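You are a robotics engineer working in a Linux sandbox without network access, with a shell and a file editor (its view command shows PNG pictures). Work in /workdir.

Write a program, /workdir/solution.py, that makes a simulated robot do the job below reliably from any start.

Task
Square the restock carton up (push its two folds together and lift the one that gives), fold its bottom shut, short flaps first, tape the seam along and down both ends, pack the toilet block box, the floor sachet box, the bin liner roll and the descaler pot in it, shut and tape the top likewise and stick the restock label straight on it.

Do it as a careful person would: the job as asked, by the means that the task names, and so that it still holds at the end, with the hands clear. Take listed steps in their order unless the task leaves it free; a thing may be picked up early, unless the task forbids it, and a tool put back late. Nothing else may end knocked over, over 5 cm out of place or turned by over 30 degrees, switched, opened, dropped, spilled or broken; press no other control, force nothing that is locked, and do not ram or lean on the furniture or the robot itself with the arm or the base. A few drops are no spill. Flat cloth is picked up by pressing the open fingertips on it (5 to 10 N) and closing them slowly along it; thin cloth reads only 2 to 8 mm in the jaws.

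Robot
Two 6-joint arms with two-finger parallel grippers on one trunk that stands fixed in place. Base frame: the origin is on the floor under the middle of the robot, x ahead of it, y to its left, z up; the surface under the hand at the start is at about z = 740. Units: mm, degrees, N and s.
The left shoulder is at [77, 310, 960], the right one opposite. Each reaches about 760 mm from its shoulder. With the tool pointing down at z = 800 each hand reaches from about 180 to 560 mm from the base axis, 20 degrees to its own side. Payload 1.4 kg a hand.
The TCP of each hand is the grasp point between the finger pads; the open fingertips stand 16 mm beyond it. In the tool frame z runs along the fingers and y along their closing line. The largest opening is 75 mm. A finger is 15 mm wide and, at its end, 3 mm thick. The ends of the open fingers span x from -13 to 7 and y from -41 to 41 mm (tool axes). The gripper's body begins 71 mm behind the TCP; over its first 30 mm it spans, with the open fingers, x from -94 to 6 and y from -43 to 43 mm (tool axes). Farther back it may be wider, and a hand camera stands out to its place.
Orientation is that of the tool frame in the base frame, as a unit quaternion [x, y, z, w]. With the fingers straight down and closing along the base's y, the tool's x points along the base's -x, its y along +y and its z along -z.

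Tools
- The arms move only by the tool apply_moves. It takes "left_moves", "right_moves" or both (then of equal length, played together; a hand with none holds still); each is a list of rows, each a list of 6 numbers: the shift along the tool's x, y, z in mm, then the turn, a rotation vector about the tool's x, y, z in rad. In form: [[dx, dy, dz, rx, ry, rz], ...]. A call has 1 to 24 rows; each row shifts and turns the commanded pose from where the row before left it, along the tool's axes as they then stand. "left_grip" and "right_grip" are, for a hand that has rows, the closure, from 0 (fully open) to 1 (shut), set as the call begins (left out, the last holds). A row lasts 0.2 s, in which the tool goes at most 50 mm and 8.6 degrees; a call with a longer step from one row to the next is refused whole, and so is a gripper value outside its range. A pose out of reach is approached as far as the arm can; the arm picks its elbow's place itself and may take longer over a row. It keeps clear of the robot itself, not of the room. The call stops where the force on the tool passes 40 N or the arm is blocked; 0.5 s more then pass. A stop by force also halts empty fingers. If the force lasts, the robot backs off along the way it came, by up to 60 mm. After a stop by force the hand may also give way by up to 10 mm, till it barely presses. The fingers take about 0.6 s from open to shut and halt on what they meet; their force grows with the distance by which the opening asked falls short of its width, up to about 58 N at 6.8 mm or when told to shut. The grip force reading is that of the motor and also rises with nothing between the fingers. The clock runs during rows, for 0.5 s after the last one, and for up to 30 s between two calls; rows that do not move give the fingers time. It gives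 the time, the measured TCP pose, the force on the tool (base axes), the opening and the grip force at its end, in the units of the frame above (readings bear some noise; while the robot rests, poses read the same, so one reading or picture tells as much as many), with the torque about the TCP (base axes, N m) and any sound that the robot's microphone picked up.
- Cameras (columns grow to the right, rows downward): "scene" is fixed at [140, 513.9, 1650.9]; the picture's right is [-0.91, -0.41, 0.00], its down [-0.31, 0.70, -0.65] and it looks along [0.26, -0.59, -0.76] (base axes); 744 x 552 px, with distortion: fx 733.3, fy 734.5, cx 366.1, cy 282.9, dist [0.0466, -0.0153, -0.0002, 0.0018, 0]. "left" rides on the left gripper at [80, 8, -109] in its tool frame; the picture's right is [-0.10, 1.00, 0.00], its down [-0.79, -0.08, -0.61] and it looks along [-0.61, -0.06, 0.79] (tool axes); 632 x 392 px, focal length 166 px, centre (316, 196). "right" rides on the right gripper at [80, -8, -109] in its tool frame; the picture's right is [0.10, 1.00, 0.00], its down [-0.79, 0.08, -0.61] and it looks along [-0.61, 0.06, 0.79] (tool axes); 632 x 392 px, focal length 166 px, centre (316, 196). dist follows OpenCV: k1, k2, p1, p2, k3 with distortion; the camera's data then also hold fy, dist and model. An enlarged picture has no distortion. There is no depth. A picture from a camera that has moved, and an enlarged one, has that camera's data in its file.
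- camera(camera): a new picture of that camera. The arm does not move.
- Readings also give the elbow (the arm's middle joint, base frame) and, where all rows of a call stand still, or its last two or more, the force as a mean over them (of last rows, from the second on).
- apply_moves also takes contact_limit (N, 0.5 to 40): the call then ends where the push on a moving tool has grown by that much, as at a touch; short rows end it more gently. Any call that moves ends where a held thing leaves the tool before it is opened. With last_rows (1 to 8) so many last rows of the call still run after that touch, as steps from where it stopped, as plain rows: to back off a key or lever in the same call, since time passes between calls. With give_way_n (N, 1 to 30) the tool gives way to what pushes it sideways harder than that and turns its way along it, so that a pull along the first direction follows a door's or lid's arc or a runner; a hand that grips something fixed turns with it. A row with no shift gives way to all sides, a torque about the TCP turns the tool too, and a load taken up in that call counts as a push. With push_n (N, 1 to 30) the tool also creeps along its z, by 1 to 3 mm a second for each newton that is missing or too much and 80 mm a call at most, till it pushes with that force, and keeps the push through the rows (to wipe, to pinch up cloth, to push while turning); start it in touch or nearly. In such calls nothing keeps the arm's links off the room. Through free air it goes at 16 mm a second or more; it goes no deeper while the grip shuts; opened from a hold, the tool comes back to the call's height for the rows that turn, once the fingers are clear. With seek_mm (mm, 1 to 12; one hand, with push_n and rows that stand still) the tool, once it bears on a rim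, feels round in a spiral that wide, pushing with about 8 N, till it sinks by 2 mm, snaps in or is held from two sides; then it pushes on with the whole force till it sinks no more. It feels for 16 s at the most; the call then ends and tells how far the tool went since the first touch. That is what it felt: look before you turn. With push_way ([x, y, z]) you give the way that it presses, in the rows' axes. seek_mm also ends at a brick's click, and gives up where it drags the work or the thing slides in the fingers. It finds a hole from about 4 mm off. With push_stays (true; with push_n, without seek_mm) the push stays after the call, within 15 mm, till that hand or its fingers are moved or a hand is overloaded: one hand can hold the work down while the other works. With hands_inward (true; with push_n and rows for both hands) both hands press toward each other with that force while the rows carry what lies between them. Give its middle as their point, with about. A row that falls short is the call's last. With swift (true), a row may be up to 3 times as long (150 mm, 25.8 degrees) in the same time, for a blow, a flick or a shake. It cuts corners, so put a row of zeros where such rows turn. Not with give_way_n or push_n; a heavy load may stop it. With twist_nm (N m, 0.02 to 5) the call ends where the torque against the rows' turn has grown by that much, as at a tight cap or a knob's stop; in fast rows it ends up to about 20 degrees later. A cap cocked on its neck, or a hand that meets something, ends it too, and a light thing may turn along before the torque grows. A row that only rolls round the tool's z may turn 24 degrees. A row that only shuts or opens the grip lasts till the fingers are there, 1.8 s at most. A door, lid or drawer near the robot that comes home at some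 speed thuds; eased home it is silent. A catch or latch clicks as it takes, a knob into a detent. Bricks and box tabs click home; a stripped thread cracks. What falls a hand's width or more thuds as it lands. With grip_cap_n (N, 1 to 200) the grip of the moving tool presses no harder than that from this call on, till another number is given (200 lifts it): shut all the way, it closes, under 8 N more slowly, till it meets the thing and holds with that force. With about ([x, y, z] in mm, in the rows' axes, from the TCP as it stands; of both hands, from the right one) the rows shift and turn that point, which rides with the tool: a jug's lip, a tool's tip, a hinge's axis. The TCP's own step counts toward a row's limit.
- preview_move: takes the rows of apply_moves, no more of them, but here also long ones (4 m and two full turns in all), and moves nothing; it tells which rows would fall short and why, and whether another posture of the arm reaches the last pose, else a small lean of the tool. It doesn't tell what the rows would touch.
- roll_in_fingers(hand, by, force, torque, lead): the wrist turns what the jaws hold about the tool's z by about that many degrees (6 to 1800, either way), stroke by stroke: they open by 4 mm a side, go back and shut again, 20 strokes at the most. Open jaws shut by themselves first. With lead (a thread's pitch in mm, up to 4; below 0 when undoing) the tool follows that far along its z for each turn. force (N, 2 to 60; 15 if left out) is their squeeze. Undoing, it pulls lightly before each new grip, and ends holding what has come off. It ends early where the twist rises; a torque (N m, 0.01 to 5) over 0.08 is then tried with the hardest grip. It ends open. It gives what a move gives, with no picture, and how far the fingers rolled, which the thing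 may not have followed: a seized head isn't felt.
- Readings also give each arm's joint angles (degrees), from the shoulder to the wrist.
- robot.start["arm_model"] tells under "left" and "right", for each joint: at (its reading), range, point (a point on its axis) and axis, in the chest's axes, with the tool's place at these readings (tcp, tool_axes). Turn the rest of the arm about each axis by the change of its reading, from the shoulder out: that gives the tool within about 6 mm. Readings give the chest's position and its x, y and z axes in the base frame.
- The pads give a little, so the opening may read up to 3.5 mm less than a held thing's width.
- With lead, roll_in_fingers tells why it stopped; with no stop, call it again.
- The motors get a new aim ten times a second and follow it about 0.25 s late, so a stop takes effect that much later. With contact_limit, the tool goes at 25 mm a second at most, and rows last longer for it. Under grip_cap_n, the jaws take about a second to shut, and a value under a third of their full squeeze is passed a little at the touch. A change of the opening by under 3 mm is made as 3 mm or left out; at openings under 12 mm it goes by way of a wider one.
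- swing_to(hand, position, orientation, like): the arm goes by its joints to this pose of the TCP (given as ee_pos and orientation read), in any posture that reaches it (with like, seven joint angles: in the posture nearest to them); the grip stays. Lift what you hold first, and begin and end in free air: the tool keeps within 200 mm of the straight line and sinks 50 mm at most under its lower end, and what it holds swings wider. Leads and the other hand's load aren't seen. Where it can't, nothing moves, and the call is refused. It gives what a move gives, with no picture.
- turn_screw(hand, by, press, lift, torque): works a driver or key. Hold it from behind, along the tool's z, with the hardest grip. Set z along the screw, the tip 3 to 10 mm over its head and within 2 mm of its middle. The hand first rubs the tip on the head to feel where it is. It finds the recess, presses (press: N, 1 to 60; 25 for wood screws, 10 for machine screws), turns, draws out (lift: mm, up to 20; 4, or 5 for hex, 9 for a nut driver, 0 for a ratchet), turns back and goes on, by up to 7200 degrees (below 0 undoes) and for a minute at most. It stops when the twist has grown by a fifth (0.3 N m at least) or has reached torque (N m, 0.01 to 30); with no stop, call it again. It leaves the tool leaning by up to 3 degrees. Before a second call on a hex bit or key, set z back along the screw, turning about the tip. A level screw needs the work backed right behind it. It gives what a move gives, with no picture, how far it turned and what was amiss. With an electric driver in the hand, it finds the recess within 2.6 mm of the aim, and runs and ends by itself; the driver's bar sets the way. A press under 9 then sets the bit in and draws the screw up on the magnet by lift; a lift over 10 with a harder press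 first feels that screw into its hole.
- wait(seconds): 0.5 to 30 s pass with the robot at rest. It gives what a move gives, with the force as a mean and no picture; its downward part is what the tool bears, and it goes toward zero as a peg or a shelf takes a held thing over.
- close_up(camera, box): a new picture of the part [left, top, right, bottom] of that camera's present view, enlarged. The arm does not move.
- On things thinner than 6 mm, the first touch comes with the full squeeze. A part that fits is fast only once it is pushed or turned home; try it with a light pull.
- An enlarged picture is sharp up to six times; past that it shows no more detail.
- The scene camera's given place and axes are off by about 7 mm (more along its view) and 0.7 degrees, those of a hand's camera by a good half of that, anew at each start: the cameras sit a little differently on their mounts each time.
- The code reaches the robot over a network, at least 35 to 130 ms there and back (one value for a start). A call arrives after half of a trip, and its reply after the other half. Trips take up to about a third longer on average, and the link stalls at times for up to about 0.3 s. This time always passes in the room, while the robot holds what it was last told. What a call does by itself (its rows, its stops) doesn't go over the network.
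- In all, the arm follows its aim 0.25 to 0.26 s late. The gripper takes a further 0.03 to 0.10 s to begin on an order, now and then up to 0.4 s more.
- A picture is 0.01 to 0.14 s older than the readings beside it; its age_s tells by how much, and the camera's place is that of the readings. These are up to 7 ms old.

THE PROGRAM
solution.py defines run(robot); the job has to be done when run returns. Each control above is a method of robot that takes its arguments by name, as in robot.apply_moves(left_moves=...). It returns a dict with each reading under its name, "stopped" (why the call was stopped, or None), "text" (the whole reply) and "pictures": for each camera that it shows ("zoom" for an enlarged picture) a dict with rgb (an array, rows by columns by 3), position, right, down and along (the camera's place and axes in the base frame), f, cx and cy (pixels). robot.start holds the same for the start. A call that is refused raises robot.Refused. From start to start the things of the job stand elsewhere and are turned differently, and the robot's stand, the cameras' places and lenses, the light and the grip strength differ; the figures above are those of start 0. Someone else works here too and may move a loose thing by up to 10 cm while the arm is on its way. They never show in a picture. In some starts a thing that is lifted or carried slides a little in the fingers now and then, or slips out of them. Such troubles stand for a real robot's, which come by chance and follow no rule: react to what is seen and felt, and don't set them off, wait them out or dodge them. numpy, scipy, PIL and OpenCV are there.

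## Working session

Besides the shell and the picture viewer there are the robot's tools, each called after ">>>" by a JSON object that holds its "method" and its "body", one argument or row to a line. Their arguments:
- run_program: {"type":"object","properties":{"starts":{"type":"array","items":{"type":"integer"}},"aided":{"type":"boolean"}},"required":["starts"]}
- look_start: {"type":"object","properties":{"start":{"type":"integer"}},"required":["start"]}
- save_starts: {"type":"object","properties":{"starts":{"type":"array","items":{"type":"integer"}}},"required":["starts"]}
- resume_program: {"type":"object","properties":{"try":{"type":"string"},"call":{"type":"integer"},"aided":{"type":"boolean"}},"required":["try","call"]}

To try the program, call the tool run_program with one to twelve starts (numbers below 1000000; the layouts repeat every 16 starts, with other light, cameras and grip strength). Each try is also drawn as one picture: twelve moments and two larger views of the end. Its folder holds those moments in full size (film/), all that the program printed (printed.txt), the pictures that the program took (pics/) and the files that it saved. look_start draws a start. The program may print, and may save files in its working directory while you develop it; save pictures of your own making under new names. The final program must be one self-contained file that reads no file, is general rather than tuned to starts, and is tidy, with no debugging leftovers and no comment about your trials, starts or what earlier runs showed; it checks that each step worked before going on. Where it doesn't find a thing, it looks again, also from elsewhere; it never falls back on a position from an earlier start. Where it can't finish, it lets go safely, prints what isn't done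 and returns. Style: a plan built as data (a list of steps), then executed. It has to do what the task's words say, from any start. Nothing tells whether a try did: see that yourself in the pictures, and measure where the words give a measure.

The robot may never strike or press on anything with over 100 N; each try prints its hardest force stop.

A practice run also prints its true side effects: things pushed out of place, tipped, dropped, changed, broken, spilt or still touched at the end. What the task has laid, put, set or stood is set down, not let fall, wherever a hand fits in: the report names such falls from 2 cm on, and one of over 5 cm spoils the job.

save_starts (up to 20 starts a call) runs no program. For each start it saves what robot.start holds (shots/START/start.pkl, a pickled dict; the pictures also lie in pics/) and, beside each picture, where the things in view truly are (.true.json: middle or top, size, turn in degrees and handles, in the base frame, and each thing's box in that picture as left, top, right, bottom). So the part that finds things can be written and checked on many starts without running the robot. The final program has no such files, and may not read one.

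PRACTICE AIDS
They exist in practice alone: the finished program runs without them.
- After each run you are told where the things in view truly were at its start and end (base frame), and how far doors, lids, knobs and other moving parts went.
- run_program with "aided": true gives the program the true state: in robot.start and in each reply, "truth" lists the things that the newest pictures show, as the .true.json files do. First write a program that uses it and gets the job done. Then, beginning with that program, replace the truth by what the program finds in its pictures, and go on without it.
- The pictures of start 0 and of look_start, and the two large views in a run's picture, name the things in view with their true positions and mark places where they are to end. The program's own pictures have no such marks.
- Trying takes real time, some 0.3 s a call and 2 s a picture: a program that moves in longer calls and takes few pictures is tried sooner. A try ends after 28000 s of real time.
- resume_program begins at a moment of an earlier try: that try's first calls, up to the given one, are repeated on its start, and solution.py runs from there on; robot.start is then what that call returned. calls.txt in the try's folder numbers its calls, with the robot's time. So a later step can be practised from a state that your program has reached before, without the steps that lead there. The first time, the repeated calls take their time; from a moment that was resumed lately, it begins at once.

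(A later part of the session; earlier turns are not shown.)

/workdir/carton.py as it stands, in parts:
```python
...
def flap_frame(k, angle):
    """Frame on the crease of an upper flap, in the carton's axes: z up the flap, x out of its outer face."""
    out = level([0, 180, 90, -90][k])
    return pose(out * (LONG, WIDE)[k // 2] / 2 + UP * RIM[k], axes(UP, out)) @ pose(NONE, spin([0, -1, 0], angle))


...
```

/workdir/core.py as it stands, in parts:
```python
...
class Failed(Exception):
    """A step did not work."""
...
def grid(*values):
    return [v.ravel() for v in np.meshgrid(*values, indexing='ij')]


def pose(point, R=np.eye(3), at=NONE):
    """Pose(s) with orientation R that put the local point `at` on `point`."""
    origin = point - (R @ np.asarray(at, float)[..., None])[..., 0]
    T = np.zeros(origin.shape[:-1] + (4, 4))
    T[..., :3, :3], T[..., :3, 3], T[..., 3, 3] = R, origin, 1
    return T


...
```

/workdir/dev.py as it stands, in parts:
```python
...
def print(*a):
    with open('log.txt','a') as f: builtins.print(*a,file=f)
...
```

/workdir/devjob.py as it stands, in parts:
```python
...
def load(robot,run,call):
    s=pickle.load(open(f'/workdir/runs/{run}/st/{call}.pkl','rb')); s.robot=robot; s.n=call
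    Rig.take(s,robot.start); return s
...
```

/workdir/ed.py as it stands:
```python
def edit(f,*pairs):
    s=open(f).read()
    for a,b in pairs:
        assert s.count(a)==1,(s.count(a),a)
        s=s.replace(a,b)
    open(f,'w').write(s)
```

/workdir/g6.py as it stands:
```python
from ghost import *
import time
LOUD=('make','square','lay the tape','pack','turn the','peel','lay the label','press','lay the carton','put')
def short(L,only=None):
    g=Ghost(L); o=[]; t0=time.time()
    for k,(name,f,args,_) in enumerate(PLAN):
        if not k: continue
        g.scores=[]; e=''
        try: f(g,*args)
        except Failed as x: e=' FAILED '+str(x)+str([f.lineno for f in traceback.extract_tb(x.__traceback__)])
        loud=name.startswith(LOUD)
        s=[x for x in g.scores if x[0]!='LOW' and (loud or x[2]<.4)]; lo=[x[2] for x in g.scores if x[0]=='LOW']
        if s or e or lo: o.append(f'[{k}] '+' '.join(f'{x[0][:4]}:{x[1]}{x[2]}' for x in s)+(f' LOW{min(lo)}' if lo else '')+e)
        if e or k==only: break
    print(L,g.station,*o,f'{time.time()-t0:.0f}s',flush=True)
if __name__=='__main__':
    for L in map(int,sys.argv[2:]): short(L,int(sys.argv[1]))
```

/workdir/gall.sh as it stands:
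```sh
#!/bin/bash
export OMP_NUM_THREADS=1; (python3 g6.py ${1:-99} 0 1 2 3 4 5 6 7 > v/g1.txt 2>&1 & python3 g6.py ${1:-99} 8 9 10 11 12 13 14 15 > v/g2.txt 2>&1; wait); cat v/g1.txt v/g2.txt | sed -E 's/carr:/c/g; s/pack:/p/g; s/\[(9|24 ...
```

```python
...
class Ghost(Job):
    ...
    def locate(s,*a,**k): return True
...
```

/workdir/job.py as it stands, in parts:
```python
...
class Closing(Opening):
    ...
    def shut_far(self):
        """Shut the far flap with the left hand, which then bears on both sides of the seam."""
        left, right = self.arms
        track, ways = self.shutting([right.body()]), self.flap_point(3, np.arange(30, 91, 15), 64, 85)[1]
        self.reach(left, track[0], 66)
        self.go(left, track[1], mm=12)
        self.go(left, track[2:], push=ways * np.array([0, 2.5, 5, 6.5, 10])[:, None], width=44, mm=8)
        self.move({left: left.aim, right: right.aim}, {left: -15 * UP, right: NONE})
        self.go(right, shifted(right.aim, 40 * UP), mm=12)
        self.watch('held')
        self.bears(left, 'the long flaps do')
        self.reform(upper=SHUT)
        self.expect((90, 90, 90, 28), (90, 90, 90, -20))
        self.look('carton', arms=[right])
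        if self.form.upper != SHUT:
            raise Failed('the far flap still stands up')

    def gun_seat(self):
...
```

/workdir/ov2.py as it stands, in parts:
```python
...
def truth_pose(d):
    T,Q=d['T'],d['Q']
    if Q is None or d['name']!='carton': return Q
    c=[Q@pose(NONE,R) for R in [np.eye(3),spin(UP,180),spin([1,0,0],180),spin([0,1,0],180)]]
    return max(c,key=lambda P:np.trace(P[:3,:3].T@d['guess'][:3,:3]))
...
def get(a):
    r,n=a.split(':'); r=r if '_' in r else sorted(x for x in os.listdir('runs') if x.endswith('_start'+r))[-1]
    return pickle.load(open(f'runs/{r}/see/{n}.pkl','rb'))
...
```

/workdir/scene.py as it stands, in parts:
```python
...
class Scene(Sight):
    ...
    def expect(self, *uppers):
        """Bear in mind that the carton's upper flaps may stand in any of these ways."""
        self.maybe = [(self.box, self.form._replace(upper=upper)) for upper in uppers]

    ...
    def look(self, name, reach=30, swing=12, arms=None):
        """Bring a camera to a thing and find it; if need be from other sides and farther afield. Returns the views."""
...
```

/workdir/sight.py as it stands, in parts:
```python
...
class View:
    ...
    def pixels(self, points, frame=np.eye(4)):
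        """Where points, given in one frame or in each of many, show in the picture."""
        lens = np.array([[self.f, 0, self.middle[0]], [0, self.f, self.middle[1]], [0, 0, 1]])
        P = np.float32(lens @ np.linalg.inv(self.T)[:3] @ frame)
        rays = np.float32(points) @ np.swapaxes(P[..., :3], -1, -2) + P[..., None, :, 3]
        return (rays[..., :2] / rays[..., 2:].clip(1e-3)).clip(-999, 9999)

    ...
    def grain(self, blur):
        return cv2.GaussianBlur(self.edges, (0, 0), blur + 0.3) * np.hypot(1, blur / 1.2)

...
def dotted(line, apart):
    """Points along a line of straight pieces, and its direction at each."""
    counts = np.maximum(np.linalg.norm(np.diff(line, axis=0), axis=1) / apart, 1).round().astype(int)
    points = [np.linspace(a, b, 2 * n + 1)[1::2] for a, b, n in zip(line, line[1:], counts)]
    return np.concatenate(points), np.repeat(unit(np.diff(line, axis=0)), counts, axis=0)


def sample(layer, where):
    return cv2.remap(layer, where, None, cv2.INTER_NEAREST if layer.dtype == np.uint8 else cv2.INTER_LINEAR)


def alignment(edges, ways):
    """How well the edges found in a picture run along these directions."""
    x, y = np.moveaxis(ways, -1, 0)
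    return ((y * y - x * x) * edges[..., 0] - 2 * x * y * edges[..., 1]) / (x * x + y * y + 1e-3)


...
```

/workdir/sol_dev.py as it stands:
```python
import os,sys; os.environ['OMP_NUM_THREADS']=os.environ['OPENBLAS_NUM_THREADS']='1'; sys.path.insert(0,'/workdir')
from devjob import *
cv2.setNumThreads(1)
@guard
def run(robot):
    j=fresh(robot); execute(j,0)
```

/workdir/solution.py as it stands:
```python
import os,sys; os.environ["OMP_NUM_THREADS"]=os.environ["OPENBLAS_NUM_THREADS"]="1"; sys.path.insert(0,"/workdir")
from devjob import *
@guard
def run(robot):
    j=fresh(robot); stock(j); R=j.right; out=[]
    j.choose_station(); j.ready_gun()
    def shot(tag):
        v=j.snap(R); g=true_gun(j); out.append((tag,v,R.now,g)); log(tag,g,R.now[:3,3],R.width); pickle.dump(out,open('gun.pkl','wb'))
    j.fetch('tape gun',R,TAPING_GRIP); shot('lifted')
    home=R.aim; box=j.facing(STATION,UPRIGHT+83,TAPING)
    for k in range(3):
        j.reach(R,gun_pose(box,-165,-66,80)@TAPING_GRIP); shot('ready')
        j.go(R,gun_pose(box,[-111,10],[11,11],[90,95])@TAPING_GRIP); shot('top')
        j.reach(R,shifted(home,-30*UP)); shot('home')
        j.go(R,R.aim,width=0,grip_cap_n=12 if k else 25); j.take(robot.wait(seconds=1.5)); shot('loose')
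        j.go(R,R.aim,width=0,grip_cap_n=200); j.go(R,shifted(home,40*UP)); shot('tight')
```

```bash
cd /workdir; sed -n 200,396p sight.py
```

```text
    layers = [view.drape(np.dstack([x, y, 0 * x + TABLE]), view.rgb, view.open) for view in views]
    seen = tints(np.concatenate([rgb[known > 0] for rgb, known in layers]))
    seen = seen[(np.abs(seen - np.median(seen, 0)) < (0.1, 0.08, 0.5)).all(1)]
    return np.median(seen[seen[:, 0] - seen[:, 2] / 8 < np.percentile(seen[:, 0] - seen[:, 2] / 8, 60)], 0)


def rectangle(x0, x1, y0, y1, z):
    return np.array([(x0, y0, z), (x1, y0, z), (x1, y1, z), (x0, y1, z), (x0, y0, z)], float)


def circle(x, y, radius, z):
    return np.array([x, y, z]) + radius * level(np.arange(0, 361, 20))


def filled(outline):
    """Points spread over the inside of a closed outline."""
    rim = dotted(outline, np.linalg.norm(np.diff(outline, axis=0), axis=1).sum() / 14)[0]
    middle = outline[1:].mean(0)
    return middle + np.r_[0.88 * (rim - middle), 0.5 * (rim[::2] - middle)]


def dotted(line, apart):
    """Points along a line of straight pieces, and its direction at each."""
    counts = np.maximum(np.linalg.norm(np.diff(line, axis=0), axis=1) / apart, 1).round().astype(int)
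    points = [np.linspace(a, b, 2 * n + 1)[1::2] for a, b, n in zip(line, line[1:], counts)]
    return np.concatenate(points), np.repeat(unit(np.diff(line, axis=0)), counts, axis=0)


def sample(layer, where):
    return cv2.remap(layer, where, None, cv2.INTER_NEAREST if layer.dtype == np.uint8 else cv2.INTER_LINEAR)


def alignment(edges, ways):
    """How well the edges found in a picture run along these directions."""
    x, y = np.moveaxis(ways, -1, 0)
    return ((y * y - x * x) * edges[..., 0] - 2 * x * y * edges[..., 1]) / (x * x + y * y + 1e-3)


def hidden(eye, points, blocks):
    """Which points lie behind a block, seen from the eye."""
    behind = np.zeros(len(points), bool)
    for centre, R, half in blocks:
        start, way = (eye - centre) @ R, (points - eye) @ R + 1e-9
        walls = np.array([(side * (half - 0.6) - start) / way for side in (-1, 1)])
        enter, leave = walls.min(0).max(1), walls.max(0).min(1)
        behind |= (enter < leave) & (enter < 1) & (leave > 0)
    return behind


class Model:
    """What a thing looks like, in its own frame: lines that show as edges, coloured points, and blocks that hide."""

    def __init__(self, lines, paint, blocks=()):
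        self.radius = np.linalg.norm(np.concatenate(lines)[:, :2], axis=1).max()
        self.edges, self.ways = map(np.concatenate, zip(*[dotted(line, self.radius / 9) for line in lines]))
        self.spots = np.concatenate([points for _, points in paint])
        self.colours = np.concatenate([[list(COLOURS).index(colour)] * len(points) for colour, points in paint])
        self.blocks = blocks

    def in_sight(self, points, view, T, others):
        eye = view.T[:3, 3]
        return np.flatnonzero(~hidden(place(np.linalg.inv(T), eye), points, self.blocks) & ~hidden(eye, place(T, points), others))

    def agreement(self, poses, views, blur, others, most):
        """For each pose, the shares of the colours and of the edges that the views bear out. Each view may have its own poses."""
        sums, random = np.zeros((2, 2, poses.shape[-3])), np.random.default_rng(0)
        for view, own in zip(views, np.broadcast_to(poses, (len(views), *poses.shape[-3:]))):
            middle = own[len(own) // 2]
            ray = view.T[:3, 3] - middle[:3, 3]
            scale = view.f / np.linalg.norm(ray)
            for kind, points in enumerate((self.spots, self.edges)):
                picks = random.permutation(self.in_sight(points, view, middle, others))[:most]
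                if not len(picks):
                    continue
                where = view.pixels(points[picks], own)
                known = sample(view.open, where)
                if kind:
                    match = alignment(sample(view.grain(blur * scale), where), view.pixels(points[picks] + self.ways[picks], own) - where)
                else:
                    match = sample(view.colours, where) == self.colours[picks]
                counts = np.array([(match * known).sum(1), 0.8 * known.sum(1) + 0.2 * len(picks) / len(views)])
                sums[kind] += min(scale, 1.5) * max(unit(ray)[2], 0.2) * counts / len(picks)
        return 0.8 * sums[:, 0] / sums[:, 1].clip(1e-6)

    def moved(self, T, x, y, turn):
        """Poses off T in the table's plane; the turn is counted in mm at the rim."""
        return pose(T[:3, 3] + np.c_[x, y, 0 * x], spin(UP, np.degrees(turn / self.radius)) @ T[:3, :3])

    def polish(self, views, T, others):
        """Draw the lines onto the nearest edges, allowing each camera to be a little off. Returns the pose and its shares."""
        x, trials = np.zeros(3 + 6 * len(views)), np.r_[np.zeros((1, 9)), np.eye(9) * 0.2]
        doubt, across = np.r_[[20.0] * 3, np.ones(6 * len(views))], np.linspace(-2.5, 2.5, 31)[:, None]
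        picks = [self.in_sight(self.edges, view, T, others) for view in views]
        for mm in np.geomspace(4, 0.8, 14):
            normal, pull, seen = np.diag(doubt ** -2), -x / doubt ** 2, []
            for k, view in enumerate(views):
                own = np.r_[0:3, 3 + 6 * k:9 + 6 * k]
                near, points = x[own] + trials, self.edges[picks[k]]
                poses = view.T @ motion(near[:, 3:] * SLACK) @ np.linalg.inv(view.T) @ self.moved(T, *near[:, :3].T)
                seen.append(poses[:1])
                if not len(points):
                    continue
                where = view.pixels(points, poses)
                ways = unit(view.pixels(points + self.ways[picks[k]], poses[0]) - where[0] + 1e-4)
                side = ways[:, ::-1] * [1, -1] * (0.8 + mm * view.f / np.linalg.norm(place(T, points) - view.T[:3, 3], axis=1))[:, None]
                probes = np.float32(where[0] + across[..., None] * side)
                votes = alignment(sample(view.edges, probes), ways).clip(0) ** 2 * sample(view.open, probes) * np.exp(-across ** 2 / 2)
                weights = 0.3 * votes.sum(0) / (votes.sum(0) + 0.5)
                slopes = ((where[1:] - where[0]) * side).sum(-1) / (side ** 2).sum(-1) / 0.2
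                normal[np.ix_(own, own)] += slopes * weights @ slopes.T
                pull[own] += slopes * weights @ ((votes * across).sum(0) / (votes.sum(0) + 1e-6))
            x += np.linalg.solve(normal, pull)
        return self.moved(T, *x[:3, None])[0], self.agreement(np.array(seen), views, 0.6, others, 400)[:, 0]

    def fit(self, views, guess, reach, swing, others=()):
        """The pose within `reach` mm and `swing` degrees of the guess that best fits the views, its shares and its merit."""
        def search(T, mm, counts, most):
            poses = self.moved(T, *grid(*[np.arange(-n, n + 1) * mm for n in counts]))
            parts = [poses[k::len(poses) // 8000 + 1] for k in range(len(poses) // 8000 + 1)]
            poses, shares = np.concatenate(parts), np.concatenate([self.agreement(part, views, 0.55 * mm, others, most).T for part in parts])
            ranks = np.argsort(-merit(poses, shares))[:4000]
            return poses[ranks], shares[ranks]

        def merit(poses, shares):
            taken = clearance(poses[..., None, :3, 3], 0, others) < 0
            return shares.sum(-1) - taken - 0.02 * (((poses[..., :2, 3] - guess[:2, 3]) / reach) ** 2).sum(-1)

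        first = np.clip(self.radius / 5, 8, 16)
        counts = np.ceil(np.r_[np.broadcast_to(reach, 2), np.radians(swing) * self.radius] / first)
        poses, found = search(guess, first, counts, 24 if counts[:2].prod() > 100 else 80)[0], []
        while len(poses) and len(found) < 7:
            near, shares = poses, None
            poses = poses[np.abs(place(poses, self.edges[::9]) - place(poses[0], self.edges[::9])).max((1, 2)) > 1.6 * first]
            for mm in np.geomspace(first / 2, 0.4 if len(views) > 8 else 2, 5 if len(views) > 8 else 3):
                near, shares = search(near[0], mm, (2, 2, 2 if swing else 0), 300)
            found.append((near[0], shares[0]) if len(views) > 8 else self.polish(views, near[0], others))
        return max([(T, shares, merit(T, shares)) for T, shares in found], key=lambda fit: fit[2])


class Sight(Rig):
    """The robot with its hand cameras."""

    def snap(self, arm, box=(0, 0, *PICTURE)):
        reply = self.take(self.robot.close_up(camera=arm.name, box=[int(side) for side in box]))
        return View(reply['pictures']['zoom'], arm, self.arms)

    def survey(self):
        """Picture the table from many postures, high over it, and calibrate the arms by these views."""
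        views = []
        for q in SURVEY:
            tracks = {arm: arm.tool(np.linspace(arm.joints(arm.aim)[0], q, 13)[1:]) for arm in self.arms}
            self.move(tracks, width=dict.fromkeys(self.arms, 0), mm=45, deg=8)
            self.take(self.robot.wait(seconds=0.5))
            views += [self.snap(arm) for arm in self.arms]
        if calibrate(self.arms, views) > 0.8:
            raise Failed('the pictures do not agree on where the arms are')
        for arm in self.arms:
            own = [view for view in views if view.arm is arm]
            arm.aim, arm.tint = arm.tool(arm.joints(arm.sent, true=False)[0] + arm.offset - arm.lead), table_tint(own)
            arm.eye, arm.focal = arm.lens @ own[0].mount, own[0].f
        return views

    def glance(self, points, margin=25, arms=None):
        """Enlarged views of some points, from each hand camera that has most of them in sight as it stands."""
        views = []
        for arm in arms or self.arms:
            local = place(np.linalg.inv(arm.now @ arm.eye), points)
            pixels = PICTURE / 2 + arm.focal * local[:, :2] / local[:, 2:].clip(1)
            inside = (np.abs(pixels / PICTURE - 0.5) < 0.5).all(1)
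            far = np.median(local[:, 2])
            if inside.mean() > 0.4 and far < 650:
                low, high = pixels[inside].min(0), pixels[inside].max(0)
                size = PICTURE * np.clip(((high - low + 2 * margin * arm.focal / far) / PICTURE).max(), 0.2, 1)
                corner = np.clip((low + high - size) / 2, 0, PICTURE - size)
                views.append(self.snap(arm, np.r_[corner, corner + size]))
        return views

    def lookout(self, arm, points, far, obstacles, screens, avoid):
        """A pose from which the arm's camera has a steep and whole view of some points, past the screens and
        unlike the views to avoid. Returns it with its line of sight and its score."""
        aside, ahead, k = grid([-0.4, 0, 0.4], [-0.3, -0.1], np.flatnonzero(STANCES[:, 2, 2] < -0.4)[::2])
        rays = (STANCES[k] @ unit(np.c_[ahead, aside, 0 * aside + 1])[..., None])[..., 0]
        steep = (rays[:, 2] < -0.6) & (rays[:, 2] > -0.95)
        for ray in avoid:
            steep &= rays @ ray < 0.9
        rays, middle, other, hand = rays[steep], points.mean(0), self.other(arm).body(berth=55), arm.hand()
        poses = pose(middle - far * rays, STANCES[k[steep]], arm.eye[:3, 3])
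        scores = arm.rate(poses[:, None], [[*TRUNK, other, *obstacles]], hand).clip(None, 1.2)
        local = place(np.linalg.inv(poses @ arm.eye), points[::len(points) // 24 + 1])
        seen = (np.abs(arm.focal * local[..., :2]) < 0.46 * PICTURE * local[..., 2:]).all(-1)
        seen &= ~covered(unit(local), place(np.linalg.inv(arm.eye), hand[:, :3]), hand[:, 3] + 8)
        eyes = middle - far * rays
        seen &= ~np.transpose([hidden(point, eyes, screens) for point in points[::len(points) // 24 + 1]])
        sight = middle - np.linspace(0.25, 0.9, 5)[:, None] * far * rays[:, None]
        scores = np.where(scores > 0.4, scores + 3 * seen.mean(1) + clearance(sight, 0, [other]).clip(None, 60) / 60, -9)
        scores -= np.linalg.norm((arm.joints(poses)[0] - arm.q) * SWEEP, axis=1) / 500
        return poses[scores.argmax()], rays[scores.argmax()], scores.max()
```

```bash
cd /workdir; cat > t7.py <<'E'
from devjob import *
import glob
for f in sorted(glob.glob('runs/07[01]_start*/see/*.pkl')):
    try: s=pickle.load(open(f,'rb'))
    except Exception as e: continue
    if s['name']!='carton' or s['form'].upper!=SHUT or s['form'].taped or s['T'][2,2]<.5: continue
    ang={n[15:]:round(t['now']) for n,t in s['truth'].items() if n.startswith('restock carton') and 'now' in t and 'flap' in n}
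    a,off=grid(np.arange(0,51,1.5),np.arange(-8,9,1.5))
    v=s['views'][0]; out=[]
    frames=s['T']@flap_frame(3,a)@pose(np.c_[off,0*off,0*off])
    for lines in ([[(0,-117,15),(0,-117,85)]],[[(0,117,15),(0,117,85)]],[[(0,-117,85),(0,117,85)]]):
        P,W=dotted(np.array(lines[0],float),4)
        w=v.pixels(P,frames); known=sample(v.open,w); m=(alignment(sample(v.grain(1),w),v.pixels(P+W,frames)-w)*known).sum(1)/known.sum(1).clip(len(P)/2)
        out+=[round(m.max()*100),a[m.argmax()]]
    print(f[5:],np.array(out),[v for k,v in sorted(ang.items())][3])
E
export OMP_NUM_THREADS=1; timeout 500 python3 t7.py 2>&1 | tail -40
```

```text
070_start0/see/15.pkl [ 0.   0.  86.  43.5  0.   0. ] 1
070_start0/see/51.pkl [ 1.  49.5 67.  46.5  1.  49.5] 89
070_start1/see/16.pkl [ 0.   0.  55.  46.5  6.  33. ] 1
070_start1/see/48.pkl [ 0.  49.5 76.  46.5  1.  43.5] 89
070_start10/see/15.pkl [ 0.   0.  52.  43.5 21.  46.5] 1
070_start12/see/15.pkl [ 0.   0.  58.  46.5 29.  46.5] 90
070_start12/see/41.pkl [ 0.  0. 69. 45.  1. 45.] 88
070_start14/see/12.pkl [ 0.  0. 68. 45. 28. 48.] 1
070_start3/see/12.pkl [ 0.  0. 78. 45. 29. 48.] 0
070_start3/see/40.pkl [ 0.   0.  56.  46.5  0.  48. ] 89
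070_start9/see/14.pkl [ 0.   0.  74.  46.5 12.  49.5] 0
071_start37/see/26.pkl [ 0.  0. 53. 42.  6. 45.] 1
071_start37/see/53.pkl [ 0.   0.  69.  46.5  1.  49.5] 90
071_start38/see/24.pkl [ 0.   0.  52.  49.5  2.  49.5] 90
071_start38/see/49.pkl [ 0.  48.  63.  49.5  0.  49.5] 89
071_start39/see/21.pkl [ 2.  49.5 60.  46.5  1.  48. ] 1
071_start39/see/25.pkl [ 0.  49.5 72.  46.5  3.  46.5] 1
071_start39/see/50.pkl [ 0.  49.5 75.  46.5  3.  48. ] 89
071_start40/see/22.pkl [ 0.   0.  80.  46.5 20.  48. ] 1
071_start40/see/57.pkl [ 0.   0.  69.  48.  19.  49.5] 89
071_start42/see/25.pkl [ 0.   0.  52.  45.   8.  43.5] 0
071_start42/see/50.pkl [ 0.   0.  71.  46.5  0.   0. ] 89
071_start43/see/22.pkl [ 2.  48.  71.  48.  34.  49.5] 0
071_start43/see/49.pkl [ 0.   0.  62.  25.5  0.   0. ] 26
071_start47/see/23.pkl [ 0.   0.  54.   0.  25.  49.5] 90
```

```bash
cd /workdir; cat > t7.py <<'E'
from devjob import *
import glob
for f in sorted(glob.glob('runs/07[01]_start*/see/*.pkl')):
    try: s=pickle.load(open(f,'rb'))
    except Exception as e: continue
    if s['name']!='carton' or s['form'].upper!=SHUT or s['form'].taped or s['T'][2,2]<.5: continue
    ang={n[15:]:round(t['now']) for n,t in s['truth'].items() if n.startswith('restock carton') and 'now' in t and 'flap' in n}
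    a,off=grid(np.arange(-10,36,1.5),np.arange(-6,7,1.5))
    frames=s['T']@flap_frame(3,a)@pose(np.c_[off,0*off,0*off]); out=[]; tot=0; cnt=0
    P,W=dotted(np.array([(0,-117,25),(0,-117,85),(0,117,85),(0,117,25)],float),4)
    for v in s['views']:
        w=v.pixels(P,frames); known=sample(v.open,w); h=(alignment(sample(v.grain(1),w),v.pixels(P+W,frames)-w)*known).sum(1); m=h/known.sum(1).clip(15)
        out+=[round(m.max()*100),a[m.argmax()],known.sum(1)[m.argmax()]]; tot=tot+h; cnt=cnt+known.sum(1)
    m=tot/cnt.clip(20)
    print(f[5:],np.array(out),round(m.max()*100),a[m.argmax()],[v for k,v in sorted(ang.items())][3])
E
export OMP_NUM_THREADS=1; timeout 500 python3 t7.py 2>&1 | tail -40
```

```text
070_start0/see/15.pkl [37.  2. 13. 31. 32.  6.] 36 2.0 1
070_start0/see/51.pkl [30.   0.5 12.   5.  35.  29. ] 20 0.5 89
070_start1/see/16.pkl [59.  -2.5 13.  29.  29.   6. ] 46 -2.5 1
070_start1/see/48.pkl [55.  -5.5 12.  17.  -4.  24. ] 29 -5.5 89
070_start10/see/15.pkl [17.  12.5 10.   5.  35.   9. ] 13 12.5 1
070_start12/see/15.pkl [ 25.  11.  11.   0. -10.   1.] 11 11.0 90
070_start12/see/41.pkl [17.   9.5 11.   8.  35.  17. ] 13 9.5 88
070_start14/see/12.pkl [34.   5.  13.  14.  24.5  5. ] 32 5.0 1
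070_start3/see/12.pkl [ 45.  -4.  11.   1. -10.   3.] 32 -4.0 0
070_start3/see/40.pkl [33.  -5.5 11.  31.  20.  23. ] 18 -5.5 89
070_start9/see/14.pkl [25.  12.5 12.   1.  21.5  4. ] 19 12.5 0
071_start37/see/26.pkl [14.  33.5  6.  25.  32.   9. ] 28 33.5 1
071_start37/see/53.pkl [13.  35.   7.  35.  -8.5 24. ] 21 -8.5 90
071_start38/see/24.pkl [56.  -5.5 10.  19.  35.  17. ] 42 -5.5 90
071_start38/see/49.pkl [19.   3.5 10.   9.  35.  34. ] 6 30.5 89
071_start39/see/21.pkl [38.  -5.5 12.   1.  -5.5  3. ] 27 -5.5 1
071_start39/see/25.pkl [36. -7. 11. 26. 35. 10.] 27 35.0 1
071_start39/see/50.pkl [ 9. 35.  9. 12. 14. 22.] 6 35.0 89
071_start40/see/22.pkl [65.  -5.5 13.  14.  35.  18. ] 48 -5.5 1
071_start40/see/57.pkl [16. 11. 11.  7. 11. 21.] 9 11.0 89
071_start42/see/25.pkl [ 16.   30.5   9.    0.  -10.    0. ] 0 -10.0 0
071_start42/see/50.pkl [12. 35.  7.  5. 35. 36.] 5 35.0 89
071_start43/see/22.pkl [18.  8. 11.  8. 35. 18.] 13 8.0 0
071_start43/see/49.pkl [42.  24.5 11.  33.  17.  34. ] 31 17.0 26
071_start47/see/23.pkl [62. -1. 13. 21. 26. 11.] 46 -1.0 90
```

```bash
cd /workdir; python3 - <<'E'
from ed import edit
edit('job.py',
('''        self.expect((90, 90, 90, 28), (90, 90, 90, -20))
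        self.look('carton', arms=[right])
        if self.form.upper != SHUT:
            raise Failed('the far flap still stands up')
''','''        self.look('carton', arms=[right])
'''))
E
cat > t8.py <<'E'
from ov2 import *
import glob
j=pickle.load(open(sorted(glob.glob('runs/070_start0/st/*.pkl'))[0],'rb'))
j.sighted=lambda *a:None
for a in ['071_start45:%d'%k for k in range(11,18)]+['071_start36:%d'%k for k in range(16,22)]:
    try: s=get(a)
    except Exception as e: continue
    if s['name']!='carton': continue
    j.at=dict(s['at']); j.form=s['form']; j.maybe=s['maybe']
    if j.form.corner<90: j.form=j.form._replace(corner=82)
    ok=j.locate('carton',s['views'],35,12)
    w=[round(t['now']) for n,t in s['truth'].items() if n.startswith('restock carton') and 'now' in t and 'wall' in n]
    Q=truth_pose(s)
    print(a,ok,s['form'].corner,j.form.corner,w,None if Q is None else ((s['T']-Q)[:3,3].round(),(j.box-Q)[:3,3].round()))
E
export OMP_NUM_THREADS=1; python3 t8.py; ./gall.sh
```

```text
071_start45:13 True 80 82 [82, 98, 82] (array([ 1., 15., -4.]), array([ 2.,  2., -4.]))
071_start45:14 False 74.0 82 [98, 82, 82] (array([-4., 16., -2.]), array([ 1., 16., -2.]))
071_start45:15 True 74.0 82 [98, 82, 82] (array([ 9., 33., -2.]), array([ 2., -1., -2.]))
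071_start45:16 True 56.0 82 [98, 82, 82] (array([ 3., 36., -2.]), array([ 3.,  1., -2.]))
071_start45:17 True 56.0 82 [98, 82, 82] (array([-9., 49., -1.]), array([ 3.,  1., -1.]))
071_start36:16 True 80.0 82 [98, 82, 82] (array([21., -1., -0.]), array([17., 15., -0.]))
071_start36:17 False 80.0 82 [90, 90, 90] (array([ 3., -0., -0.]), array([-12., -20.,  -0.]))
071_start36:18 False 80.0 82 [90, 90, 90] (array([ 46., -14.,  -0.]), array([-12., -20.,  -0.]))
071_start36:19 True 68.0 82 [90, 90, 90] (array([ 40., -12.,  -0.]), array([12.,  2., -0.]))
071_start36:20 True 68.0 88 [90, 90, 90] (array([ 40., -22.,  -0.]), array([ 3.,  0., -0.]))
071_start36:21 True 68.0 88 [90, 90, 90] (array([ 36., -33.,  -0.]), array([ 3., -2., -0.]))
0 [ 440. -130.] [1] ct0.97 cb0.68 [2] squa:b1.04 [4] ct0.98 [12] shov:b0.58 turn:l1.04 turn:r0.54 [14] astr:b0.39 [15] pt1.08 [16] pf0.83 [17] pb0.86 [18] pd0.86 [27] ct1.0 [28] shov:b0.6 [29] labe:l0.86 [30] dab:r1.42 [31] dab:l1.81 dab:r2.0 41s
1 [ 470. -130.] [1] nudg:b1.29 ct0.43 [2] squa:b1.16 [4] ct0.9 [7]  LOW2.0 [12] shov:b0.52 turn:l1.04 turn:r0.76 [15] pt1.08 [16] pf0.5 [17] cb0.75 pb0.86 [18] pd0.72 [21] astr:b0.34 [27] ct1.0 [29] labe:r0.75 [30] dab:l1.91 [31] dab:l1.81 dab:r2.0 39s
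2 [ 420. -130.] [1] cf0.77 [2] squa:b1.33 [4] ct0.98 [12] shov:b0.58 turn:l1.05 turn:r0.55 [14] astr:b0.39 [15] pt1.05 [16] pf0.95 [17] cb0.75 pb0.86 [18] pd1.06 [27] ct1.0 [28] shov:b0.61 [29] labe:l0.87 [30] dab:r1.98 [31] dab:l1.81 dab:r2.0 44s
3 [ 420. -130.] [1] cf0.77 [2] squa:b0.93 [4] ct1.0 [12] shov:b0.58 turn:l1.05 turn:r0.55 [14] astr:b0.39 [15] pt1.08 [16] pf0.95 [17] cb0.75 pb0.86 [18] pd1.06 [27] ct1.0 [28] shov:b0.61 [29] labe:l0.87 [30] dab:r1.98 [31] dab:l1.81 dab:r2.0 55s
4 [ 440. -130.] [1] cf0.75 [2] squa:b0.95 [4] ct0.96 [12] shov:b0.58 turn:l1.04 turn:r0.54 [14] astr:b0.39 [15] ct0.92 pt1.07 [16] pf0.95 [17] cd0.77 cb0.74 pb0.86 [18] pd0.86 [27] ct1.0 [28] shov:b0.6 [29] labe:l0.86 [30] dab:r1.42 [31] dab:l1.81 dab:r2.0 50s
5 [ 440. -130.] [1] nudg:b1.59 ct0.89 cb0.67 cd0.44 [2] squa:b1.33 [4] ct0.16 [12] shov:b0.58 turn:l1.04 turn:r0.54 [14] astr:b0.39 [15] pt1.08 [16] pf0.83 [17] pb0.86 [18] pd0.56 [27] ct0.16 [28] shov:b0.41 [29] labe:l0.01 LOW2.4 [30] dab:r1.98 [31] dab:l1.81 dab:r2.0 49s
6 [ 470. -130.] [1] ct0.42 [2] squa:b0.52 [4] ct0.88 [7]  LOW2.0 [12] shov:b0.52 turn:l1.04 turn:r0.76 [15] ct0.95 pt1.08 [16] pf0.72 [17] cb0.75 pb0.86 [18] pd0.72 [21] astr:b0.34 [27] ct1.0 [28] shov:b0.61 [29] labe:l0.87 [30] dab:r1.98 [31] dab:l1.81 dab:r2.0 41s
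7 [ 440. -130.] [1] cd0.77 [2] squa:b1.06 [4] ct0.98 [12] shov:b0.58 turn:l1.04 turn:r0.54 [14] astr:b0.39 [15] ct0.95 pt1.1 [16] pf0.83 [17] cb0.75 pb0.86 [18] pd0.86 [27] ct1.0 [28] shov:b0.61 [29] labe:l0.86 [30] dab:r1.42 [31] dab:l1.81 dab:r2.0 43s
8 [ 460. -130.] [1] ct0.89 cf0.75 [2] squa:b1.03 [4] ct0.95 [12] shov:b0.51 turn:l1.04 turn:r0.73 [15] pt1.08 [16] pf0.83 [17] pb0.72 [18] pd0.85 [21] astr:b0.34 [27] ct1.0 [29] labe:r0.86 [30] dab:l1.9 [31] dab:l1.81 dab:r2.0 36s
9 [ 470. -130.] [1] ct0.8 cf0.63 cd0.65 [2] squa:b0.87 [4] ct0.84 [7]  LOW2.0 [12] shov:b0.52 turn:l1.04 turn:r0.76 [15] pt1.09 [16] pf0.72 [17] cb0.76 pb0.86 [18] pd0.72 [21] astr:b0.34 [27] ct1.0 [28] shov:b0.61 [29] labe:r0.86 LOW-0.8 [30] dab:l1.67 [31] dab:l1.81 dab:r2.0 45s
10 [ 420. -140.] [1] nudg:b1.56 ct0.94 cf0.73 [2] squa:b1.24 [4] ct0.94 [12] shov:b0.56 turn:l1.04 turn:r0.66 [14] astr:b0.39 [15] pt1.11 [16] pf0.83 [17] pb0.81 [18] pd0.87 [27] ct1.0 [28] shov:b0.63 [29] labe:r0.79 [30] dab:l1.67 [31] dab:l1.81 dab:r2.0 44s
11 [ 460. -130.] [1] ct0.87 cf0.83 [2] squa:b1.13 [4] ct0.79 [12] shov:b0.51 turn:l1.04 turn:r0.73 [15] pt1.09 [16] pf0.95 [17] pb0.81 [18] pd0.85 [21] astr:b0.34 [27] ct1.0 [29] labe:r0.86 [30] dab:l1.9 [31] dab:l1.81 dab:r2.0 43s
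12 [ 430. -130.] [1] ct0.95 cf0.8 cb0.62 cd0.77 [2] squa:b1.01 [4] ct0.89 [12] shov:b0.58 turn:l1.04 turn:r0.6 [15] pt1.1 [16] pf0.95 [17] pb0.81 [18] pd0.84 [27] ct1.0 [28] shov:b0.6 [29] labe:r0.86 [30] dab:l1.91 [31] dab:l1.91 dab:r2.0 42s
13 [ 440. -130.] [1] ct0.5 cb0.75 [2] squa:b1.12 [4] ct0.97 [12] shov:b0.58 turn:l1.04 turn:r0.54 [14] astr:b0.39 [15] pt1.08 [16] pf0.83 [17] pb0.86 [18] pd0.86 [27] ct1.0 [29] labe:r0.65 [30] dab:l1.91 [31] dab:l1.81 dab:r2.0 37s
14 [ 440. -130.] [1] ct0.92 cf0.75 [2] squa:b0.81 LOW-0.2 [12] shov:b0.58 turn:l1.04 turn:r0.54 [14] astr:b0.39 [15] pt1.08 [16] pf0.95 [17] cb0.74 pb0.86 [18] pd0.86 [28] shov:b0.61 [29] labe:l0.86 [30] dab:r1.42 [31] dab:l1.81 dab:r2.0 36s
15 [ 440. -130.] [1] ct0.57 cf0.75 cd0.77 [2] squa:b1.07 [4] ct0.93 [12] shov:b0.58 turn:l1.04 turn:r0.54 [14] astr:b0.39 [15] pt1.08 [16] pf0.95 [17] pb0.81 [18] pd0.86 [27] ct1.0 [29] labe:r0.79 [30] dab:l1.91 [31] dab:l1.81 dab:r2.0 36s
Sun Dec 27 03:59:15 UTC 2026
```

```bash
cd /workdir; cp sol_dev.py solution.py; cp job.py job_v8.py; cp scene.py scene_v6.py; cp carton.py carton_v6.py; cp core.py core_v6.py; du -sh runs; df -h /workdir | tail -1
```

```text
12G	runs
/dev/vda        252G   14G   68G  18% /
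```

>>> {"method": "run_program", "body": {
  "starts": [49,50,52,53,54,55,57,58,59,61,62,63],
  "aided": true
}}

```text
start 49: the program ran to its end; ended at 1012 s after 502 calls; force stops 0; side effects: restock carton back top is still touched; picture: runs/074_start49/film.png
truly, at the start (base frame, mm): restock carton middle [494.0, -76.0, 742.0], turned -60.0 degrees; toilet block box middle [417.0, 140.0, 760.0], turned -17.0 degrees; restock carton inside top [456.0, -98.0, 828.0], turned -60.0 degrees; floor sachet box middle [554.0, 183.0, 758.0], turned 84.0 degrees; bin liner roll middle [458.0, 308.0, 758.0], turned -130.0 degrees; descaler pot middle [576.0, 290.0, 760.0], turned 150.0 degrees; restock label middle [748.0, 94.0, 815.0], turned -67.0 degrees; restock carton left bottom flap middle [399.0, -90.0, 749.0], turned to 0.0 degrees (shut 90.0, open 0.0); restock carton front bottom flap middle [413.0, -123.0, 742.0], turned to 0.0 degrees (shut 90.0, open 0.0); restock carton left wall middle [477.0, -45.0, 749.0], turned to 2.0 degrees (shut 90.0, open 0.0); restock carton left top flap middle [555.0, -1.0, 749.0], turned to 0.0 degrees (shut 90.0, open 0.0); restock carton back bottom flap middle [497.0, -270.0, 752.0], turned to 0.0 degrees (shut 90.0, open 0.0); restock carton front top flap middle [576.0, -29.0, 742.0], turned to 0.0 degrees (shut 90.0, open 0.0); restock carton back wall middle [579.0, -223.0, 752.0], turned to 178.0 degrees (shut 90.0, open 0.0); restock carton back top flap middle [660.0, -177.0, 752.0], turned to 0.0 degrees (shut 90.0, open 0.0)
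truly, at the end (base frame, mm): restock carton middle [727.0, -14.0, 784.0], turned -44.0 degrees; toilet block box middle [395.0, 180.0, 760.0], turned 61.0 degrees; restock carton inside top [660.0, -84.0, 792.0], turned -44.0 degrees; floor sachet box middle [392.0, 355.0, 758.0], turned 40.0 degrees; bin liner roll middle [458.0, 308.0, 758.0], turned -130.0 degrees; descaler pot middle [576.0, 290.0, 760.0], turned 150.0 degrees; restock label middle [748.0, 94.0, 815.0], turned -67.0 degrees; restock carton back top flap middle [665.0, -86.0, 955.0], turned to 2.0 degrees (shut 90.0, open 0.0); restock carton back wall middle [630.0, -124.0, 877.0], turned to 91.9 degrees (shut 90.0, open 0.0); restock carton right top flap middle [800.0, -117.0, 906.0], turned to 1.0 degrees (shut 90.0, open 0.0); restock carton back bottom flap middle [636.0, -117.0, 810.0], turned to 89.6 degrees (shut 90.0, open 0.0); restock carton left top flap middle [623.0, 50.0, 906.0], turned to -0.0 degrees (shut 90.0, open 0.0); restock carton right wall middle [767.0, -153.0, 830.0], turned to 88.1 degrees (shut 90.0, open 0.0); restock carton front top flap middle [761.0, 22.0, 863.0], turned to 1.1 degrees (shut 90.0, open 0.0); restock carton right bottom flap middle [717.0, -142.0, 791.0], turned to 89.7 degrees (shut 90.0, open 0.0); restock carton left wall middle [590.0, 15.0, 830.0], turned to 88.1 degrees (shut 90.0, open 0.0)
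truly, parts that move: restock carton left bottom flap turns from 90 (shut) to 0 (open) degrees: 0 at the start, 0 to 134.2 on the way, 89.7 at the end; restock carton front bottom flap turns from 90 (shut) to 0 (open) degrees: 0 at the start, -24.3 to 90.3 on the way, 89.9 at the end; restock carton left wall turns from 90 (shut) to 0 (open) degrees: 2 at the start, 2 to 135 on the way, 88.1 at the end; restock carton left top flap turns from 90 (shut) to 0 (open) degrees: 0 at the start, 0 to 0 on the way, -0 at the end; restock carton back bottom flap turns from 90 (shut) to 0 (open) degrees: 0 at the start, -39.4 to 90.1 on the way, 89.6 at the end; restock carton front top flap turns from 90 (shut) to 0 (open) degrees: 0 at the start, -1 to 2.3 on the way, 1.1 at the end; restock carton back wall turns from 90 (shut) to 0 (open) degrees: 178 at the start, 45 to 178 on the way, 91.9 at the end; restock carton back top flap turns from 90 (shut) to 0 (open) degrees: 0 at the start, -0.6 to 5.4 on the way, 2 at the end

start 50: the program ran to its end; ended at 1252 s after 609 calls; force stops 0; side effects: none; picture: runs/074_start50/film.png
truly, at the start (base frame, mm): restock carton middle [373.0, -120.0, 742.0], turned -97.0 degrees; toilet block box middle [296.0, 132.0, 760.0], turned -75.0 degrees; restock carton inside top [329.0, -114.0, 828.0], turned -97.0 degrees; floor sachet box middle [403.0, 83.0, 758.0], turned -142.0 degrees; bin liner roll middle [275.0, 302.0, 758.0], turned -86.0 degrees; descaler pot middle [372.0, 310.0, 760.0], turned 21.0 degrees; restock label middle [579.0, 194.0, 815.0], turned -105.0 degrees; restock carton left bottom flap middle [288.0, -74.0, 749.0], turned to 0.0 degrees (shut 90.0, open 0.0); restock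 carton front bottom flap middle [280.0, -108.0, 742.0], turned to 0.0 degrees (shut 90.0, open 0.0); restock carton left wall middle [378.0, -85.0, 749.0], turned to 2.0 degrees (shut 90.0, open 0.0); restock carton back bottom flap middle [258.0, -277.0, 752.0], turned to 0.0 degrees (shut 90.0, open 0.0); label feeder middle [604.0, 187.0, 777.0], turned -105.0 degrees; restock carton left top flap middle [467.0, -97.0, 749.0], turned to 0.0 degrees (shut 90.0, open 0.0); restock carton front top flap middle [466.0, -132.0, 742.0], turned to 0.0 degrees (shut 90.0, open 0.0); restock carton back wall middle [352.0, -288.0, 752.0], turned to 178.0 degrees (shut 90.0, open 0.0); restock carton right bottom flap middle [258.0, -312.0, 745.0], turned to -0.0 degrees (shut 90.0, open 0.0)
truly, at the end (base frame, mm): restock carton middle [528.0, -113.0, 792.0], turned -83.0 degrees; toilet block box middle [483.0, -72.0, 767.0], turned -82.0 degrees; restock carton inside top [442.0, -123.0, 748.0], turned -83.0 degrees; floor sachet box middle [491.0, -180.0, 765.0], turned 110.0 degrees; bin liner roll middle [411.0, -99.0, 765.0], turned -79.0 degrees; descaler pot middle [428.0, -185.0, 768.0], turned -69.0 degrees; restock label middle [429.0, -124.0, 845.0], turned -83.0 degrees; red tape gun middle [446.0, -538.0, 769.0], turned -1.0 degrees; restock carton right top flap middle [450.0, -205.0, 839.0], turned to 89.7 degrees (shut 90.0, open 0.0); restock carton right wall middle [456.0, -247.0, 792.0], turned to 87.8 degrees (shut 90.0, open 0.0); restock carton back top flap middle [399.0, -135.0, 843.0], turned to 90.0 degrees (shut 90.0, open 0.0); restock carton back wall middle [356.0, -140.0, 792.0], turned to 92.2 degrees (shut 90.0, open 0.0); restock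 carton front top flap middle [485.0, -118.0, 843.0], turned to 89.9 degrees (shut 90.0, open 0.0); restock carton back bottom flap middle [399.0, -135.0, 742.0], turned to 90.0 degrees (shut 90.0, open 0.0)
truly, parts that move: restock carton left bottom flap turns from 90 (shut) to 0 (open) degrees: 0 at the start, 0 to 134.5 on the way, 89.7 at the end; restock carton front bottom flap turns from 90 (shut) to 0 (open) degrees: 0 at the start, -13.3 to 90.3 on the way, 90 at the end; restock carton left wall turns from 90 (shut) to 0 (open) degrees: 2 at the start, 2 to 135 on the way, 87.8 at the end; restock carton back bottom flap turns from 90 (shut) to 0 (open) degrees: 0 at the start, -45.8 to 90.1 on the way, 90 at the end; restock carton left top flap turns from 90 (shut) to 0 (open) degrees: 0 at the start, 0 to 126.2 on the way, 89.7 at the end; restock carton front top flap turns from 90 (shut) to 0 (open) degrees: 0 at the start, -44.8 to 89.9 on the way, 89.9 at the end; restock carton back wall turns from 90 (shut) to 0 (open) degrees: 178 at the start, 45 to 178 on the way, 92.2 at the end; restock carton right bottom flap turns from 90 (shut) to 0 (open) degrees: -0 at the start, -0 to 134.8 on the way, 89.7 at the end

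start 52: the program ran to its end; ended at 1385 s after 651 calls; force stops 1, the hardest at 40 N; side effects: descaler pot on the floor; picture: runs/074_start52/film.png
truly, at the start (base frame, mm): toilet block box middle [523.0, 133.0, 760.0], turned -23.0 degrees; restock carton inside top [484.0, -137.0, 828.0], turned -91.0 degrees; floor sachet box middle [325.0, -61.0, 758.0], turned 50.0 degrees; bin liner roll middle [613.0, 249.0, 758.0], turned -164.0 degrees; descaler pot middle [394.0, 131.0, 760.0], turned -111.0 degrees; restock label middle [665.0, 113.0, 815.0], turned -91.0 degrees; restock carton left bottom flap middle [439.0, -102.0, 749.0], turned to 0.0 degrees (shut 90.0, open 0.0); restock carton front bottom flap middle [434.0, -137.0, 742.0], turned to 0.0 degrees (shut 90.0, open 0.0); restock carton left wall middle [529.0, -103.0, 749.0], turned to 2.0 degrees (shut 90.0, open 0.0); restock carton back bottom flap middle [432.0, -307.0, 752.0], turned to 0.0 degrees (shut 90.0, open 0.0); restock carton right bottom flap middle [435.0, -342.0, 745.0], turned to -0.0 degrees (shut 90.0, open 0.0); restock carton back wall middle [526.0, -308.0, 752.0], turned to 178.0 degrees (shut 90.0, open 0.0); restock carton left top flap middle [619.0, -104.0, 749.0], turned to 0.0 degrees (shut 90.0, open 0.0); restock carton front top flap middle [622.0, -139.0, 742.0], turned to 0.0 degrees (shut 90.0, open 0.0); restock carton right wall middle [525.0, -343.0, 745.0], turned to 2.0 degrees (shut 90.0, open 0.0); label feeder middle [691.0, 113.0, 777.0], turned -91.0 degrees
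truly, at the end (base frame, mm): restock carton middle [515.0, -111.0, 792.0], turned -77.0 degrees; toilet block box middle [523.0, 133.0, 760.0], turned -23.0 degrees; restock carton inside top [430.0, -131.0, 749.0], turned -77.0 degrees; floor sachet box middle [350.0, 223.0, 758.0], turned 41.0 degrees; bin liner roll middle [613.0, 249.0, 758.0], turned -164.0 degrees; descaler pot middle [390.0, -86.0, 20.0], turned -135.0 degrees; restock label middle [665.0, 113.0, 815.0], turned -91.0 degrees; restock carton left top flap middle [403.0, -10.0, 883.0], turned to -0.2 degrees (shut 90.0, open 0.0); restock carton left wall middle [402.0, -10.0, 793.0], turned to 91.5 degrees (shut 90.0, open 0.0); restock carton front top flap middle [531.0, -108.0, 883.0], turned to -20.8 degrees (shut 90.0, open 0.0); restock carton left bottom flap middle [410.0, -53.0, 746.0], turned to 89.7 degrees (shut 90.0, open 0.0); restock carton back top flap middle [344.0, -147.0, 888.0], turned to -2.3 degrees (shut 90.0, open 0.0); restock carton front bottom flap middle [472.0, -121.0, 742.0], turned to 90.0 degrees (shut 90.0, open 0.0); restock carton right top flap middle [458.0, -247.0, 883.0], turned to 0.7 degrees (shut 90.0, open 0.0); label feeder middle [691.0, 113.0, 777.0], turned -91.0 degrees; restock carton back wall middle [345.0, -146.0, 794.0], turned to 88.5 degrees (shut 90.0, open 0.0)
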